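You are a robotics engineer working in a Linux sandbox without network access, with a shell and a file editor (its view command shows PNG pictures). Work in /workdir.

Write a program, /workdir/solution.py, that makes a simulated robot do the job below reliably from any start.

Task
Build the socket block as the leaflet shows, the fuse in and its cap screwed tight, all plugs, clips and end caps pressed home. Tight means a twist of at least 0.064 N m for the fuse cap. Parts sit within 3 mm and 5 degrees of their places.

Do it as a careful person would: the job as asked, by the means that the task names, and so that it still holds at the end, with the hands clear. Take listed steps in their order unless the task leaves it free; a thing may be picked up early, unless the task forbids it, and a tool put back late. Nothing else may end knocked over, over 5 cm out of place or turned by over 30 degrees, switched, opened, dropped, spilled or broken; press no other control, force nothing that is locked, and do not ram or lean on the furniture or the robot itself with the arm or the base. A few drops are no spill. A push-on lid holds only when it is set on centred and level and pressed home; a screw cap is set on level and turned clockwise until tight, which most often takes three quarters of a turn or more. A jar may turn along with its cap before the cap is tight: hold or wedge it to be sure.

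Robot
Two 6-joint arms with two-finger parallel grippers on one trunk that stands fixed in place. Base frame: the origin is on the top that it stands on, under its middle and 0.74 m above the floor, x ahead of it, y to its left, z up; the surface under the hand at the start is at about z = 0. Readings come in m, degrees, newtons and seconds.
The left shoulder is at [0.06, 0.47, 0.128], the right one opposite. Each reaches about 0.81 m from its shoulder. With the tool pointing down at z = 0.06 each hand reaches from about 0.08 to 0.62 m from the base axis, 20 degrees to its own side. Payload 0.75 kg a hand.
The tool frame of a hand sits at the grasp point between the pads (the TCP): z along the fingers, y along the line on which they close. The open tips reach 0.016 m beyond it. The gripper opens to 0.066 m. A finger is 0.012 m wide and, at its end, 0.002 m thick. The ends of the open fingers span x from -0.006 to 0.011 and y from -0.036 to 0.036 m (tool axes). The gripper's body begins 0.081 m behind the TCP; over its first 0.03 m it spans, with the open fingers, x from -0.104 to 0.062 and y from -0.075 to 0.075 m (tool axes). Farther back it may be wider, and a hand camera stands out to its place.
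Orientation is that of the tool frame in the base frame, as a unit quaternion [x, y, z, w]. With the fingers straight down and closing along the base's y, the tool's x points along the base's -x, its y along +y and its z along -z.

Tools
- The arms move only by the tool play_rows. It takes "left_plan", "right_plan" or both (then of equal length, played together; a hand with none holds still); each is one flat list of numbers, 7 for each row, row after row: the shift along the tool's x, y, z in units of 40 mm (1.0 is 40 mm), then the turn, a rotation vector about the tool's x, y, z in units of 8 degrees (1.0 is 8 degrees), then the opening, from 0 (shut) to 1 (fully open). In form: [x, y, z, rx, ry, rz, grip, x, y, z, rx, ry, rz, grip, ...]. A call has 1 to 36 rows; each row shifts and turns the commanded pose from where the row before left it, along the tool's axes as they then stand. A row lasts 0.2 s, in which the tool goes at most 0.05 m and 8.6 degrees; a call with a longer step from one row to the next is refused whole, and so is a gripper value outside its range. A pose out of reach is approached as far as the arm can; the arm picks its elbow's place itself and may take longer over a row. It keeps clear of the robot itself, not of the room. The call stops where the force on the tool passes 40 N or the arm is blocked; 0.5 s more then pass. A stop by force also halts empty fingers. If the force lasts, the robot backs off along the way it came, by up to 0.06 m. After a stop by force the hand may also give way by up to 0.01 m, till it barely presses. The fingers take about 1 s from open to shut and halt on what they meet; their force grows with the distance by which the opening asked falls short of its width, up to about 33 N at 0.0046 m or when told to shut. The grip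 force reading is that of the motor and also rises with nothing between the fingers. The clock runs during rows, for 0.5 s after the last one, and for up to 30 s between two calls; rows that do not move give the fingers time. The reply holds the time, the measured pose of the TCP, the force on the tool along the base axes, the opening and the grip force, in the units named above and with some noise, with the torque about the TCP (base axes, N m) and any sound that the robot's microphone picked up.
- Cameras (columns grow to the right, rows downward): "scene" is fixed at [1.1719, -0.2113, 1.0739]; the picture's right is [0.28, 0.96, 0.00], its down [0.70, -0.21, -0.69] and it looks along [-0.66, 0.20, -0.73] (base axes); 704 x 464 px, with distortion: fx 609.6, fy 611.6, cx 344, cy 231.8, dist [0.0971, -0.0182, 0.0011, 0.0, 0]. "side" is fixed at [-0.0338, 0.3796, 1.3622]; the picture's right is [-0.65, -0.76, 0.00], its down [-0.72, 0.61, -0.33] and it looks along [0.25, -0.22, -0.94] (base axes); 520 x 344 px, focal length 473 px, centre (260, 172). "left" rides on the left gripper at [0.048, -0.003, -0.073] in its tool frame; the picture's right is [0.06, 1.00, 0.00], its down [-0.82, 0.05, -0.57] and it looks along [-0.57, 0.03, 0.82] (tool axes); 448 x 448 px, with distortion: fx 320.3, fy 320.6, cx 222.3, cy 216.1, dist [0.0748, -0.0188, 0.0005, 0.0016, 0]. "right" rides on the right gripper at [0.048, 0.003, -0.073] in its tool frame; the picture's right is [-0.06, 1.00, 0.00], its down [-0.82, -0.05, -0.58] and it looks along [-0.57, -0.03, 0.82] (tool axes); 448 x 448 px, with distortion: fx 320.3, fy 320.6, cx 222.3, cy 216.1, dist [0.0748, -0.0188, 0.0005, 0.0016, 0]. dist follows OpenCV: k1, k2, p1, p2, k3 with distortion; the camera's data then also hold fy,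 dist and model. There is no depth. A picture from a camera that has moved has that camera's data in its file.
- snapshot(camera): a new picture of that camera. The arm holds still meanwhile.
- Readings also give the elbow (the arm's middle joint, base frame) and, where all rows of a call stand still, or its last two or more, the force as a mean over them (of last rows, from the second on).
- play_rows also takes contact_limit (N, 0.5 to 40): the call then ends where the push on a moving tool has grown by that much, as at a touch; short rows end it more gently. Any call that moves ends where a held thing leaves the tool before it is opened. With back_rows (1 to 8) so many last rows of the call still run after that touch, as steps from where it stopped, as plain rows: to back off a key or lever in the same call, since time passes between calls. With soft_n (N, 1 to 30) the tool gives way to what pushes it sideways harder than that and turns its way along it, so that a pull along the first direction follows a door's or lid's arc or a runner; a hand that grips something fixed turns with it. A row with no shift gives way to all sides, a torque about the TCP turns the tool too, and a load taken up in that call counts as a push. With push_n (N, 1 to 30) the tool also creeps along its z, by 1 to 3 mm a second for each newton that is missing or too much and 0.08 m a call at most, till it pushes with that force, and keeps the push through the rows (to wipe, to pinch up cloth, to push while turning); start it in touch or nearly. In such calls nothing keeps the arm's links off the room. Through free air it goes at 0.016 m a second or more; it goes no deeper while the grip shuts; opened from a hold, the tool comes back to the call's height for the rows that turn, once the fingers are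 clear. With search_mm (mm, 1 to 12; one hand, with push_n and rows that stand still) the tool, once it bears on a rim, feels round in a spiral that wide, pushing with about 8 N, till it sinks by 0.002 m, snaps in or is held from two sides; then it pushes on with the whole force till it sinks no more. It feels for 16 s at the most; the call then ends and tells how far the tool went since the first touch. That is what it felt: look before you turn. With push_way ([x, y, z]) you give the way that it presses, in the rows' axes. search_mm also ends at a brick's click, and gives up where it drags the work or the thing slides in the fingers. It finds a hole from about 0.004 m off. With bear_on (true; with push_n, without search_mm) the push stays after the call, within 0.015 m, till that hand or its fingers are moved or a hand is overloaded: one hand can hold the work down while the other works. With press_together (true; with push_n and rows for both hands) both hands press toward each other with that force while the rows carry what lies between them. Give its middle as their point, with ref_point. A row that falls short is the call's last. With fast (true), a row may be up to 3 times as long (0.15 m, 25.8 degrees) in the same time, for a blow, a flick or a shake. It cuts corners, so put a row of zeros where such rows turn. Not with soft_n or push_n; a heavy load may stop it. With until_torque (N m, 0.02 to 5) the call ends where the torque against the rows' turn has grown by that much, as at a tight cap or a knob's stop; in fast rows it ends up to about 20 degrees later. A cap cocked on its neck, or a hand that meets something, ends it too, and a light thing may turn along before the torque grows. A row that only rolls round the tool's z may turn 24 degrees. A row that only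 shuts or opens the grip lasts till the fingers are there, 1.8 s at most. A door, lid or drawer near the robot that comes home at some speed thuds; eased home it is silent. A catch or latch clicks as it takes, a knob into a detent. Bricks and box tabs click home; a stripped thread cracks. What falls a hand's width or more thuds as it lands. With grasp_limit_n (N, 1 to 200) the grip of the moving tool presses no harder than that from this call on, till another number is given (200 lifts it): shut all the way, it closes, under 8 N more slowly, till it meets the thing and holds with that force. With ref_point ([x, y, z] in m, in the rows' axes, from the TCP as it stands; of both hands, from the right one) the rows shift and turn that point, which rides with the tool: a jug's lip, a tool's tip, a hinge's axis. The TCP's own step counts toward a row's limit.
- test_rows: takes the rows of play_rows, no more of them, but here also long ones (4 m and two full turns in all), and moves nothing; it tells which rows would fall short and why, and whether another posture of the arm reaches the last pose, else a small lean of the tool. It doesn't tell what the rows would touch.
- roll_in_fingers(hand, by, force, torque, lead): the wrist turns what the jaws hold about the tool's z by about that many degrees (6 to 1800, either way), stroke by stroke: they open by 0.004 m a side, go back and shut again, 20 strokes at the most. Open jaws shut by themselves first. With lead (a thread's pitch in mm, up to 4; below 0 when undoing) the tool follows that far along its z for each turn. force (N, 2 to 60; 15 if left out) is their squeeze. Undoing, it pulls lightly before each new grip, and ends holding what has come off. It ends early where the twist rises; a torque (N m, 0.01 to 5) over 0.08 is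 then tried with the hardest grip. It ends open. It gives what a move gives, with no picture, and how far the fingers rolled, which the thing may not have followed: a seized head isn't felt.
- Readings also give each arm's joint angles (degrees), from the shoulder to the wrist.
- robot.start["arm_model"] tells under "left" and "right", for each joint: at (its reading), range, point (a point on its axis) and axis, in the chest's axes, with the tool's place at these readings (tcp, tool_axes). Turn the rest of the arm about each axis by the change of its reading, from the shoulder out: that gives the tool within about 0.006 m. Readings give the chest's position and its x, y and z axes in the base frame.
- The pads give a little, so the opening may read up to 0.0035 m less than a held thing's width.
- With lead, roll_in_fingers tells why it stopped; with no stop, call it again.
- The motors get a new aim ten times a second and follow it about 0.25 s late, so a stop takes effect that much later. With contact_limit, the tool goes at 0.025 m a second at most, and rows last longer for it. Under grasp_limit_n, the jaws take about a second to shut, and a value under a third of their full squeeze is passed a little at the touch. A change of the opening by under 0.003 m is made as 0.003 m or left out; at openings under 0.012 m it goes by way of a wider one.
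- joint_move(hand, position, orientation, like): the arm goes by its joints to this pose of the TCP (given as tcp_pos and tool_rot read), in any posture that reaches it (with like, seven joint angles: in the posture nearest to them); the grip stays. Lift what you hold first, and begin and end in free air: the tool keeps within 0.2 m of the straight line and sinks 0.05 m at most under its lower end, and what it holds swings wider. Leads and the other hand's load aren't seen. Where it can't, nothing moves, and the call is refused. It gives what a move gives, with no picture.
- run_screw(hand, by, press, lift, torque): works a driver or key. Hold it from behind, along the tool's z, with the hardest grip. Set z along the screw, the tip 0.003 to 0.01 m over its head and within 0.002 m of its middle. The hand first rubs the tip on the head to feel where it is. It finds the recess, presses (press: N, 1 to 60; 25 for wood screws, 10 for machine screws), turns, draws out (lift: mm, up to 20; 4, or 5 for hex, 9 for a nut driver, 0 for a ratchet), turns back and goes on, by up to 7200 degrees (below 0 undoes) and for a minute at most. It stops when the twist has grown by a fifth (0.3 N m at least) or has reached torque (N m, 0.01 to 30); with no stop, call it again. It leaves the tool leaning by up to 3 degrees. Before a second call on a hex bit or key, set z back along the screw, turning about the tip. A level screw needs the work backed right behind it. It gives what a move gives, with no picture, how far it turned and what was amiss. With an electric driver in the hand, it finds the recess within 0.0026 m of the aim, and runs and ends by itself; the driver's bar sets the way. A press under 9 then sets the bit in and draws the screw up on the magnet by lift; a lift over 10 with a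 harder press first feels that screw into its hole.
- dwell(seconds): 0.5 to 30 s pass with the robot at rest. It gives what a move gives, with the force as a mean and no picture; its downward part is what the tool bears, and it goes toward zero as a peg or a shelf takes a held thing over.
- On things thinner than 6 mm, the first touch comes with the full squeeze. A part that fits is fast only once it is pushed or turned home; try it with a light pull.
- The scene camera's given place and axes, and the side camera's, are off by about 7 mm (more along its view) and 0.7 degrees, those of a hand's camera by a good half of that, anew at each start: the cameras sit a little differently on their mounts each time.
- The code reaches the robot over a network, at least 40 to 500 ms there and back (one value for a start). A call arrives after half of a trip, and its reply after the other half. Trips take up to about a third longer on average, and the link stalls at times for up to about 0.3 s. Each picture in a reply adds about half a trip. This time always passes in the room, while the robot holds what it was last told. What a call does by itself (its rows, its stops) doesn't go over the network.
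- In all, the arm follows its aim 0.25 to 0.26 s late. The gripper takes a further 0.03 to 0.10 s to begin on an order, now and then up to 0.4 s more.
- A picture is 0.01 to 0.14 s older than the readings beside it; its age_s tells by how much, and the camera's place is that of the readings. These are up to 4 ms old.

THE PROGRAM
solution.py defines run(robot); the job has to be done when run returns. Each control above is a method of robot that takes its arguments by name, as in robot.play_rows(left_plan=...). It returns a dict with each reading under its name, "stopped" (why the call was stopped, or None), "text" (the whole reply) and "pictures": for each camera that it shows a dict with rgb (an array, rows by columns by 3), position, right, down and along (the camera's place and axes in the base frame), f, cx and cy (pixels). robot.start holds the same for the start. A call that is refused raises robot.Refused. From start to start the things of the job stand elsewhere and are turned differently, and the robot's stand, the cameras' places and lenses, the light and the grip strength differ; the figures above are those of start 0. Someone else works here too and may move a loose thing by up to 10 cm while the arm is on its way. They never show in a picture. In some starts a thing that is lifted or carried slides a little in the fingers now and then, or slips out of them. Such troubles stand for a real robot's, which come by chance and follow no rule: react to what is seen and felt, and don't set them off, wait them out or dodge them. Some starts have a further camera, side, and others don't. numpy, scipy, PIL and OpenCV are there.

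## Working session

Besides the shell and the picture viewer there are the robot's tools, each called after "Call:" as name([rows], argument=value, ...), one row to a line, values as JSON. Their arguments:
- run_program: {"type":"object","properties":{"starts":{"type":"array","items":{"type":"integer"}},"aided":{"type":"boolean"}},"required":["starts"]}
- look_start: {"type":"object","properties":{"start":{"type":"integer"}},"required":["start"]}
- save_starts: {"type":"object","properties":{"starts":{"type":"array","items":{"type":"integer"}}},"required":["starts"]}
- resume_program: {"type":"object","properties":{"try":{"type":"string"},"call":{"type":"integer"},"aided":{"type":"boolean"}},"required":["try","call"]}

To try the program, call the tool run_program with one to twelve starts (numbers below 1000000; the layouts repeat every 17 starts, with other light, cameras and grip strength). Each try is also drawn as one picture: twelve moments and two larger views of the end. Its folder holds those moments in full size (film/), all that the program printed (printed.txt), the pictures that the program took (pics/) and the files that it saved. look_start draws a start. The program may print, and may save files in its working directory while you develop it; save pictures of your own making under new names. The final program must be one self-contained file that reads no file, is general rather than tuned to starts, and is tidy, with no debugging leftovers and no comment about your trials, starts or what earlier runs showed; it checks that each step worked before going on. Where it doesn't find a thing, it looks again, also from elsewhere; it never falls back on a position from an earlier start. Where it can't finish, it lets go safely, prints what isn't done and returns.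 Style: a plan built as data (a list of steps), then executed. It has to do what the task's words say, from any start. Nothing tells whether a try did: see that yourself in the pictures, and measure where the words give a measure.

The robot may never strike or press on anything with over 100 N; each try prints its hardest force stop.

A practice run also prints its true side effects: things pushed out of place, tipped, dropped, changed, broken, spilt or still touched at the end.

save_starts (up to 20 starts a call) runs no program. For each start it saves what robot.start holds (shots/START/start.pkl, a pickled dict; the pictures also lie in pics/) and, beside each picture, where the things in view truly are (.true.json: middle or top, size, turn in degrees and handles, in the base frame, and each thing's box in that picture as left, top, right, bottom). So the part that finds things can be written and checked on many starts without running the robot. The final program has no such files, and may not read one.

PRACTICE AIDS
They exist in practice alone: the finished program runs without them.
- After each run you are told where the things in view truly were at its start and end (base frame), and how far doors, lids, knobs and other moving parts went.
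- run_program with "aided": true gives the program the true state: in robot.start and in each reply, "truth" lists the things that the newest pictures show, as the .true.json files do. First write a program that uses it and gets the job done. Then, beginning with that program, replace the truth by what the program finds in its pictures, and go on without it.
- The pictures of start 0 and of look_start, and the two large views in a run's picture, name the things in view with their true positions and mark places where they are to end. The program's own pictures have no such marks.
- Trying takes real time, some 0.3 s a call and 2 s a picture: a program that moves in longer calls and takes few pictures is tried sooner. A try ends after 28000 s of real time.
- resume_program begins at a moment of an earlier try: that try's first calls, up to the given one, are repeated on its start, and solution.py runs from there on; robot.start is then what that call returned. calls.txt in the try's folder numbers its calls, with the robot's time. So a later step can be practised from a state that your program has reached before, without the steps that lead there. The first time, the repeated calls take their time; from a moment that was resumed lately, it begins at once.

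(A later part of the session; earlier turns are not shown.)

```bash
cd /workdir; wc -l src/*; ls runs | tail -15
```

```text
   178 src/a_geom.py
   155 src/b_shape.py
   203 src/c_models.py
   236 src/d_view.py
   108 src/e_calib.py
   192 src/f_arm.py
   296 src/g_find.py
   210 src/h_cell.py
   220 src/i_grasp.py
   271 src/j_hands.py
   284 src/k_job.py
  2353 total
014_start3
015_start3
016_start3
017_start3
018_start3
018_start7
019_start3
020_start3
021_start0
021_start10
021_start13
021_start3
021_start6
021_start7
022_start6
```

```bash
cd /workdir; cat src/a_geom.py src/b_shape.py src/c_models.py
```

```text
"""Builds the socket block of the leaflet with two soft arms and their hand cameras.

Lengths are in millimetres and angles in degrees unless a name says otherwise. Poses are 4x4 matrices.
The world frame is tied to the wooden board: its origin lies on the table under the middle of the rail, its y
runs along the rail to the left.
"""
import collections
import contextlib
import copy
import functools
import itertools

import cv2
import numpy as np
from scipy.spatial import ConvexHull
from scipy.spatial.transform import Rotation

HANDS = ("left", "right")
EX, EY, EZ = np.eye(3)


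# ---------------------------------------------------------------- poses

def rot(axis, degrees):
    return rotv(unit(np.asarray(axis, float)) * degrees)


def rotv(vector):
    """Rotation matrix of a rotation vector in degrees."""
    return cv2.Rodrigues(np.radians(np.asarray(vector, float)))[0]


def logv(R):
    return np.degrees(Rotation.from_matrix(R[:3, :3]).as_rotvec())


def unit(v):
    return v / (np.linalg.norm(v, axis=-1, keepdims=True) + 1e-12)


def norm(v):
    return float(np.linalg.norm(v))


def pose(R=None, p=(0, 0, 0)):
    T = np.eye(4)
    if R is not None:
        T[:3, :3] = R[:3, :3]
    T[:3, 3] = p
    return T


def shift(x=0.0, y=0.0, z=0.0):
    return pose(None, (x, y, z))


def turn(axis, degrees):
    return pose(rot(axis, degrees))


def inv(T):
    return np.linalg.inv(T)


def apply(T, points):
    """The points carried by a pose, or by each of a stack of poses."""
    offset = T[:3, 3] if T.ndim == 2 else T[..., None, :3, 3]
    return np.asarray(points, float) @ np.swapaxes(T[..., :3, :3], -1, -2) + offset


def moved(T, step):
    """T shifted by step[:3] and turned about its own origin by step[3:], both in the outer frame's axes."""
    R = rotv(step[3:]) @ T[:3, :3] if len(step) > 3 else T
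    return pose(R, T[:3, 3] + step[:3])


def gap(A, B):
    """The step that moves B onto A."""
    return np.r_[A[:3, 3] - B[:3, 3], logv(A[:3, :3] @ B[:3, :3].T)]


def axes(z, y):
    """The rotation with this z axis whose y axis is nearest to y."""
    z = unit(np.asarray(z, float))
    x = unit(np.cross(y, z))
    return np.c_[x, np.cross(z, x), z]


def wrap(degrees, period=360.0):
    return (degrees + period / 2) % period - period / 2


def heading(v):
    return float(np.degrees(np.arctan2(v[1], v[0])))


def angle_between(a, b):
    return float(np.degrees(np.arccos(np.clip(unit(a) @ unit(b), -1, 1))))


DOWN = axes(-EZ, EY)


def spins(axis, degrees):
    """Rotation matrices about one coordinate axis, for an array of angles."""
    c, s = np.cos(np.radians(degrees)), np.sin(np.radians(degrees))
    i, j = (axis + 1) % 3, (axis + 2) % 3
    R = np.zeros(np.shape(degrees) + (3, 3))
    R[..., axis, axis] = 1
    R[..., i, i], R[..., i, j], R[..., j, i], R[..., j, j] = c, -s, s, c
    return R


def between(A, B, share):
    return moved(A, share * gap(B, A))


class Chain:
    """Kinematics of one arm: waist, shoulder, elbow, forearm roll, wrist pitch and wrist roll.

    Poses are in the base frame; all methods take stacks of poses or of joint angles as well.
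    """
    AXES = (2, 1, 1, 0, 1, 0)
    TOOL = np.array([[0, 0, 1], [0, 1, 0], [-1, 0, 0]], float)

    def __init__(self, model, chest):
        used = [0, 1, 3, 4, 5, 6]
        points = apply(chest, 1000 * np.array(model["point"], float)[used])
        tool = chest @ pose(np.array(model["tool_axes"], float).T, 1000 * np.array(model["tcp"], float))
        self.shoulder = points[1]
        self.links = (0, norm(points[2] - points[1]), norm(points[4] - points[2]), 0, 0, norm(tool[:3, 3] - points[4]))
        rest = self.inverse(tool)
        signs = np.sign((self.forward(rest)[2] * (np.array(model["axis"], float)[used] @ chest[:3, :3].T)).sum(1))
        travel = (np.array(model["range"], float) - np.array(model["at"], float)[:, None])[used]
        self.limits = np.sort(rest[:, None] + signs[:, None] * travel, axis=1)

    def forward(self, q):
        """The tool's pose, and the joints' points and axes."""
        R, p = np.eye(3), np.broadcast_to(self.shoulder, q.shape[:-1] + (3,))
        points, directions = [], []
        for j, (axis, length) in enumerate(zip(self.AXES, self.links)):
            R = R @ spins(axis, q[..., j])
            points.append(p)
            directions.append(R[..., axis])
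            p = p + length * R[..., 0]
        T = np.zeros(q.shape[:-1] + (4, 4))
        T[..., :3, :3], T[..., :3, 3], T[..., 3, 3] = R @ self.TOOL, p, 1
        return T, np.stack(points, -2), np.stack(directions, -2)

    def inverse(self, T):
        """Joint angles with the elbow up; NaN where the pose is out of reach."""
        upper, fore = self.links[1:3]
        w = T[..., :3, 3] - self.links[5] * T[..., :3, 2] - self.shoulder
        d = np.linalg.norm(w, axis=-1)
        cosine = (d * d - upper * upper - fore * fore) / (2 * upper * fore)
        bend = np.arccos(np.where(np.abs(cosine) < 1, cosine, np.nan))
        lift = np.arcsin(w[..., 2] / d) + np.arctan2(fore * np.sin(bend), upper + fore * np.cos(bend))
        waist, lift, bend = np.degrees([np.arctan2(w[..., 1], w[..., 0]), lift, bend])
        R = np.swapaxes(spins(2, waist) @ spins(1, bend - lift), -1, -2) @ T[..., :3, :3] @ self.TOOL.T
        wrist = np.degrees([np.arctan2(R[..., 1, 0], -R[..., 2, 0]), np.arccos(np.clip(R[..., 0, 0], -1, 1)),
                            np.arctan2(R[..., 0, 1], R[..., 0, 2])])
        return np.stack([waist, -lift, bend, *wrist], -1)

    def jacobian(self, q):
        """The tool's step per degree of each joint."""
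        T, points, directions = self.forward(q)
        return np.r_[np.radians(np.cross(directions, T[:3, 3] - points)).T, directions.T]

    def loads(self, q):
        """The torque of the arm's own weight on each joint, roughly, in N m."""
        T, points, directions = self.forward(q)
        masses = ((2, 0.8, (points[..., 1, :] + points[..., 2, :]) / 2), (3, 0.7, (points[..., 2, :] + points[..., 4, :]) / 2),
                  (5, 0.9, T[..., :3, 3] - 130 * T[..., :3, 2]))
        out = np.zeros(q.shape)
        for joints, mass, centre in masses:
            lever = (centre[..., None, :] - points[..., :joints, :]) / 1000
            out[..., :joints] += mass * 9.81 * (np.cross(lever, -EZ) * directions[..., :joints, :]).sum(-1)
        return out


# ---------------------------------------------------------------- shapes

def corners(lo, hi):
    return np.array(list(itertools.product(*zip(lo, hi))), float)


class Solid:
    """A convex body with eight corners, listed like those of a box."""

    def __init__(self, points, planes=None):
        self.points = np.asarray(points, float)
        self.planes = np.unique(ConvexHull(self.points).equations.round(5), axis=0) if planes is None else planes
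        self.lo, self.hi = self.points.min(0), self.points.max(0)

    def at(self, T):
        return Solid(apply(T, self.points), self.planes @ inv(T))

    def skin(self, spacing):
        """Points all over its surface."""
        cube = self.points.reshape(2, 2, 2, 3)
        counts = [2 + int(np.linalg.norm(np.diff(cube, axis=k), axis=-1).max() / spacing) for k in range(3)]
        grid = np.array(list(itertools.product(*(np.linspace(0, 1, n) for n in counts))))
        grid = grid[((grid == 0) | (grid == 1)).any(1)]
        u, v, w = (np.c_[1 - g, g] for g in grid.T)
        return np.einsum("ni,nj,nk,ijkd->nd", u, v, w, cube)


def clearance(points, solids, cap=25.0, table=True):
    """How far each point is from the table and from the solids, up to cap."""
    flat = points.reshape(-1, 3)
    order = np.argsort(flat[:, 2])
    flat = flat[order]
    x, y, z = flat.T.copy()
    best = np.minimum(z, cap) if table else np.full(len(z), float(cap))
    lo, hi = flat.min(0) - cap, flat.max(0) + cap
    for s in solids:
        if (s.lo < hi).all() and (s.hi > lo).all():
            a, b = np.searchsorted(z, (s.lo[2] - cap, s.hi[2] + cap))
            near = a + np.flatnonzero((x[a:b] > s.lo[0] - cap) & (x[a:b] < s.hi[0] + cap)
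                                      & (y[a:b] > s.lo[1] - cap) & (y[a:b] < s.hi[1] + cap))
            best[near] = np.minimum(best[near], (s.planes[:, :3] @ flat[near].T + s.planes[:, 3:]).max(0))
    out = np.empty(len(best))
    out[order] = best
    return out.reshape(points.shape[:-1])


class Shape:
    """Points along the edges of a rigid thing, and the blocks that make it opaque, in its own frame."""

    def __init__(self, spacing=2.0):
        self.spacing = spacing
        self.rows = []
        self.blocks = []
        self.solids = []

    def count(self, length):
        return max(1, int(round(length / self.spacing)))

    def edge(self, a, b, n1, n2=None, radius=0.0, weight=1.0):
        """A straight edge between faces with normals n1 and n2; with a radius, the core of a rounded edge."""
        a, b = np.asarray(a, float), np.asarray(b, float)
        n = self.count(norm(b - a))
        rest = np.r_[unit(b - a), n1, n1 if n2 is None else n2, radius, weight, norm(b - a) / n]
        for f in (np.arange(n) + 0.5) / n:
            self.rows.append(np.r_[a + f * (b - a), rest])
        return self

    def block(self, lo, hi, inset=0.3):
        self.solids.append(Solid(corners(lo, hi)))
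        self.blocks.append((np.asarray(lo, float) + inset, np.asarray(hi, float) - inset))
        return self

    def box(self, lo, hi, radius=0.0, weight=1.0, foot=1.0):
        """A box; foot weighs the edges of its lowest face."""
        self.block(lo, hi, 0.3 + 0.43 * radius)
        ends = np.array([np.add(lo, radius), np.subtract(hi, radius)], float)
        for k, i, j in ((0, 1, 2), (1, 0, 2), (2, 0, 1)):
            for si, sj in itertools.product((0, 1), repeat=2):
                a, b = ends.copy()
                a[i] = b[i] = ends[si, i]
                a[j] = b[j] = ends[sj, j]
                w = weight * (foot if j == 2 and sj == 0 else 1.0)
                if w > 0:
                    self.edge(a, b, np.eye(3)[i] * (2 * si - 1), np.eye(3)[j] * (2 * sj - 1), radius, w)
        return self

    def rect(self, x0, x1, y0, y1, z, weight=1.0):
        corners = [(x0, y0, z), (x1, y0, z), (x1, y1, z), (x0, y1, z)]
        for a, b in zip(corners, corners[1:] + corners[:1]):
            self.edge(a, b, EZ, weight=weight)
        return self

    def circle(self, x, y, z, radius, face=EZ, rim=False, weight=1.0):
        n = max(12, self.count(2 * np.pi * radius))
        for a in np.arange(n) * 2 * np.pi / n:
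            out = np.array([np.cos(a), np.sin(a), 0])
            self.rows.append(np.r_[(x, y, z) + radius * out, np.cross(EZ, out), face, out if rim else face,
                                   0, weight, 2 * np.pi * radius / n])
        return self

    def rod(self, x, y, z0, z1, radius, weight=1.0, ends=(1.0, 1.0)):
        """A cylinder along z; ends weighs its two rims."""
        self.block((x - radius, y - radius, z0), (x + radius, y + radius, z1), np.array([0.32 * radius, 0.32 * radius, 0.2]))
        for side in (-1, 1):
            self.edge((x, y, z0), (x, y, z1), np.zeros(3), radius=side * radius, weight=weight)
        for z, face, w in ((z0, -EZ, ends[0]), (z1, EZ, ends[1])):
            if w > 0:
                self.circle(x, y, z, radius, face, True, weight * w)
        return self

    def done(self):
        rows = np.array(self.rows)
        self.p, self.t, self.n1, self.n2 = (rows[:, 3 * i:3 * i + 3] for i in range(4))
        self.radius, self.weight, self.length = rows[:, 12:].T
        self.lo = np.array([b[0] for b in self.blocks]).reshape(-1, 3)
        self.hi = np.array([b[1] for b in self.blocks]).reshape(-1, 3)
        self.reach = float(np.linalg.norm(self.p, axis=1).max() + np.abs(self.radius).max())
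        return self

    def facing(self, eye):
        """The edge points as seen from eye (own frame): places, weights (0 where turned away), outward normals."""
        v = unit(eye - self.p)
        f1, f2 = (self.n1 * v).sum(1), (self.n2 * v).sum(1)
        side = unit(np.cross(self.t, v))
        mid = self.n1 + self.n2
        is_rod = ~mid.any(1)
        side *= np.where(is_rod, np.sign(self.radius), np.sign((side * mid).sum(1)))[:, None]
        outline = is_rod | (f1 * f2 < 0)
        out = np.where(outline[:, None], side, mid * 0.7071)
        weight = self.weight * (is_rod | (np.maximum(f1, f2) > 0.06))
        weight = weight * np.where((self.radius != 0) & ~outline, 0.15, 1.0)
        return self.p + np.abs(self.radius)[:, None] * out, weight, side * outline[:, None]

    def entry(self, points, eye):
        """For rays from the eye to points (own frame): the share of the way at which each meets a block."""
        d = points - eye
        d = 1 / np.where(np.abs(d) < 1e-9, 1e-9, d)[:, None, :]
        t0, t1 = (self.lo - eye) * d, (self.hi - eye) * d
        near, far = np.minimum(t0, t1).max(2), np.maximum(t0, t1).min(2)
        return np.where((near < far) & (far > 0), near, np.inf).min(1, initial=np.inf)


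def hidden(points, eye, bodies):
    """Which points are behind one of the bodies, given as (shape, pose)."""
    out = np.zeros(len(points), bool)
    rays = unit(points - eye)
    for shape, T in bodies:
        to_body = T[:3, 3] - eye
        near = ~out & (to_body @ to_body - (rays @ to_body) ** 2 < shape.reach ** 2)
        if near.any() and shape.solids:
            back = inv(T)
            out[near] = shape.entry(apply(back, points[near]), apply(back, eye)) < 1
    return out


# ---------------------------------------------------------------- the kit

FLOOR = 18.0
BOARD_TOP = 10.0


def make_board():
    board = Shape(2.5).box((-109.7, -419.5, 0), (209.4, 419.5, BOARD_TOP), weight=0.6, foot=0)
    board.box((-31.9, -234.9, BOARD_TOP), (31.9, -170.2, FLOOR), foot=0)
    board.box((-31.9, 170, BOARD_TOP), (31.9, 181.9, 16.1), foot=0)
    for x, y in itertools.product((-40.1, 60.9), (-142.9, 107.1)):
        board.box((x, y, BOARD_TOP), (x + 10, y + 35.8, 16.1), foot=0)
    holders = (((-65, -5), -375, 13.9, 13.9, 20.2, 4.3, 4.3), ((60,), -375, 11.9, 11.9, 26.2, 3.9, 3.9),
               ((-75, -20, 35, 90), -300, 16.9, 12.9, 26.2, 6.9, 4.6), ((-55, 40), 265, 25.9, 14, 20.2, 15.8, 4.8),
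               ((-60, 25, 110), 355, 23, 23, 33.2, 9.5, 9.5))
    for xs, y, half_x, half_y, top, hole_x, hole_y in holders:
        for x in xs:
            board.box((x - half_x, y - half_y, BOARD_TOP), (x + half_x, y + half_y, top), foot=0)
            board.rect(x - hole_x, x + hole_x, y - hole_y, y + hole_y, top)
    return board.done()


def make_rail():
    rail = Shape(2.5).box((-28.8, -168.9, BOARD_TOP), (28.8, 168.9, FLOOR), foot=0)
    rail.box((28.8, -150.4, BOARD_TOP), (60.1, 150.4, FLOOR + 0.2), foot=0)
    for side in (-1, 1):
        lip, wall = sorted((21.4 * side, 28.8 * side)), sorted((25.8 * side, 28.8 * side))
        rail.rect(*lip, -150.4, 150.4, 31.5).block((lip[0], -150.4, 28.5), (lip[1], 150.4, 31.5))
        rail.block((wall[0], -150.4, BOARD_TOP), (wall[1], 150.4, 31.5))
        rail.rect(-15.5, 15.5, 160 * side - 4.4, 160 * side + 4.4, FLOOR)
        rail.circle(47, 75 * side, FLOOR + 0.2, 3.9)
    return rail.done()


BOARD, RAIL = make_board(), make_rail()
TABLE = Solid(corners((-368, -658, -1), (420, 566, 0)))


@functools.lru_cache(maxsize=None)
def make_gripper(width, sweep=0.0):
    """The fingers, the body, the camera and the wrist in the tool's frame; the fingers may open by sweep a side."""
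    solids = []
    for side in (-1, 1):
        for z0, z1 in ((16, -14), (-14, -81)):
            solids.append(Solid([(x0 + (x1 - x0) * f, side * (width / 2 + (y0 + (y1 - y0) * f)), z)
                                 for x0, x1 in ((-2.5, -38), (8.3, 27.5)) for y0, y1 in ((0, 0), (2.2 + sweep, 42 + sweep))
                                 for z in (z0, z1) for f in [(16 - z) / 97]]))
    return solids + [Solid(corners(*box)) for box in (((-104, -75, -135), (62, 75, -81)), ((34, -22, -90), (66, 22, -64)),
                                                      ((-50, -50, -235), (50, 50, -135)))]


class Hand:
    """A gripper as a body that hides what lies behind it."""
    reach = 260.0

    def __init__(self, width):
        self.solids = make_gripper(round(width))

    def entry(self, points, eye):
        best = np.full(len(points), np.inf)
        for solid in self.solids:
            slope = (points - eye) @ solid.planes[:, :3].T
            t = -(solid.planes @ np.r_[eye, 1]) / np.where(np.abs(slope) < 1e-9, 1e-9, slope)
            near, far = np.where(slope < 0, t, 0).max(1), np.where(slope < 0, np.inf, t).min(1)
            best = np.where(near < far, np.minimum(best, near), best)
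        return best


def make_surroundings():
    """The leaflet on its stand and the basket, in the board's frame."""
    leaflet = [(x, y, z) for xs in ((220, 366), (420, 420)) for y in (-212, 212) for x, z in zip(xs, (0, 280))]
    basket = [(x, y, z) for x in (8, 400) for ys in ((-760, -760), (-473, -468)) for y, z in zip(ys, (0, 102))]
    return [Solid(leaflet), Solid(basket)]


def make_robot_feet():
    """The arms' plates and columns and the camera pole, in the base frame."""
    solids = [Solid(corners((-45, -55, 0), (80, 55, 45))), Solid(corners((-35, -40, 0), (65, 40, 700)))]
    for y in (-470, 470):
        for radius, top in ((121, 22), (70, 175)):
            rim = [(60 + radius * np.cos(a), y + radius * np.sin(a)) for a in np.radians(np.arange(30, 360, 60))]
            solids.append(Solid([(*p, z) for p in rim for z in (0, top)]))
    return solids


CUBE_TURNS = [R for R in (np.eye(3)[list(order)] * signs for order in itertools.permutations(range(3))
                          for signs in itertools.product((1, -1), repeat=3)) if np.linalg.det(R) > 0]
HALF_TURN = rot(EZ, 180)


class Kind:
    """A sort of part. Its frame lies in the middle of its body, with z up as it stands in the finished block.

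    half: half sizes of the body. same: turns that change nothing. tip: the length of what goes into its seat.
    mark: bright and dark points on its top or bottom. jaws: the axes along which it can be pinched.
    """

    def __init__(self, colour, half, shape, same=(), tip=0.0, is_round=False, stands=False, mark=None, jaws=(0, 1)):
        self.colour, self.half, self.shape, self.tip, self.is_round = colour, np.array(half, float), shape.done(), tip, is_round
        self.same, self.stands, self.mark, self.jaws = [np.eye(3), *same], stands, mark, (0,) if is_round else jaws
        self.skin = np.concatenate([solid.skin(5) for solid in self.shape.solids])
        self.hull = (Shape().rod(0, 0, -half[2], half[2], half[0]) if is_round else Shape().box(-self.half, self.half, 1.5)).done()
        self.lookalikes = []
        for R in CUBE_TURNS:
            if np.abs(np.abs(R) @ self.half - self.half).max() < 5 and not any(self.agree(R, S) for S in self.lookalikes):
                self.lookalikes.append(R)

    def span(self, axis):
        """The middle and the width of what the fingers hold when they close along an axis."""
        tip = self.tip * (axis == 2)
        return -EZ * tip / 2, 2 * self.half[axis] + tip

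    def agree(self, A, B, tolerance=40):
        """Whether two orientations are the same to this part."""
        if self.is_round:
            return any(angle_between(A[:3, :3] @ S[:, 2], B[:3, 2]) < tolerance for S in self.same)
        return any(norm(logv(A[:3, :3] @ S @ B[:3, :3].T)) < tolerance for S in self.same)


def lopsided(points):
    """The mark of a part that is brighter at these points than opposite them."""
    return np.array([points, points @ HALF_TURN])


def module(colour, dress):
    shape = Shape().box((-24.7, -20.8, -10), (24.7, 20.8, 20), foot=0).box((-24.5, -24.8, -20), (24.5, 24.8, -10), foot=0.5)
    label = np.array([(x, y, 20) for x in range(-14, 15, 2) for y in (-17.5, -16)], float)
    return Kind(colour, (24.7, 20.8, 20), dress(shape), stands=True, mark=lopsided(label * (1, -1, 1) if colour == "white" else label))


def outlet_top(shape):
    return shape.rect(-7.9, -0.4, -7.6, -5, 20).rect(-7.9, -0.4, 5, 7.6, 20).circle(7.85, 0, 20, 2.9)


def switch_top(shape):
    return shape.box((-20.8, -10.9, 20), (-8.1, 10.9, 23.6)).rod(10.2, 0, 20, 25.2, 6.6).circle(10.2, 0, 25.2, 3.35)


def charger_top(shape):
    return shape.rect(-14.8, -9.2, -6.8, 6.8, 20).rect(9.2, 14.8, -6.8, 6.8, 20)


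def data_top(shape):
    return shape.rect(-16.3, -7.7, -6.5, 6.5, 20).rect(9.6, 14.2, -8, 8, 20)


def body(half, radius, spacing=2.0):
    return Shape(spacing).box(np.negative(half), half, radius)


def plug(colour, half, radius, dial=0.0, mark=None):
    shape, foot = body(half, radius), -half[2]
    for x in (-6.35, 6.35):
        shape.box((x - 0.75, 0.8, foot - 15.8), (x + 0.75, 6.9, foot), weight=0.5)
    shape.rod(0, -7.6, foot - 19.5, foot, 2.2, 0.7, (1, 0))
    if dial:
        shape.rod(0, 0, half[2], half[2] + 3.7, dial)
    return Kind(colour, half, shape, tip=19.5, mark=mark)


def tongued(colour, half, radius, tongue):
    """A body with a box under it that goes into a slot."""
    x, y, length = tongue
    shape = body(half, radius).box((-x, -y, -half[2] - length), (x, y, -half[2]))
    return Kind(colour, half, shape, [HALF_TURN], length, jaws=(0, 1, 2))


def clip():
    shape = body((9, 11, 9.7), 0, 1.5).rod(0, 0, -17.2, -9.7, 2.9, 1, (1, 0))
    for x in (-9, 9):
        hole = [(x, -7.4, -6.1), (x, 7.4, -6.1), (x, 7.4, 6.1), (x, -7.4, 6.1)]
        for a, b in zip(hole, hole[1:] + hole[:1]):
            shape.edge(a, b, np.sign(x) * EX)
    return Kind("orange", (9, 11, 9.7), shape, [HALF_TURN], 7.5, jaws=(0, 1, 2))


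def fuse_cap():
    shape = Shape(1.5).rod(0, 0, -9.2, 9.2, 10.45).circle(0, 0, -9.2, 7.4, -EZ)
    mouth = np.array([[rot(EZ, a) @ (radius, 0, -9.2) for a in range(0, 360, 45)] for radius in (9, 3)])
    return Kind("black", (10.45, 10.45, 9.2), shape, tip=10.0, is_round=True, mark=mouth)


KINDS = {
    "switch module": module("black", switch_top),
    "white outlet": module("white", outlet_top),
    "grey outlet": module("grey", outlet_top),
    "red outlet": module("red", outlet_top),
    "charger module": module("blue", charger_top),
    "data module": module("green", data_top),
    "end cap": tongued("black", (9, 28.8, 15.9), 2.6, (3.5, 14.9, 6.9)),
    "outlet tester": plug("yellow", (17.9, 16.1, 21), 3.4, mark=lopsided(np.array([(10, -1.5, 21), (10, 1.5, 21)]))),
    "plug timer": plug("cream", (21.1, 19.8, 17.1), 4.7, 13.7),
    "phone charger": plug("black", (15.9, 14.8, 18.8), 2.9),
    "white stick": tongued("white", (12.7, 5.2, 22.7), 1, (7, 1.8, 9)),
    "purple stick": tongued("purple", (8.8, 4.4, 20), 2, (6, 2.2, 9)),
    "pink stick": tongued("pink", (11.6, 4.6, 16.8), 1, (6, 2.2, 9)),
    "teal stick": tongued("teal", (10.5, 7.5, 18.6), 1, (5.9, 3.9, 11.3)),
    "clip": clip(),
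    "fuse cap": fuse_cap(),
    "fuse": Kind("metal", (3, 3, 16), Shape(1.5).rod(0, 0, -16, 16, 3), [rot(EX, 180)], 19.7, is_round=True),
}
```

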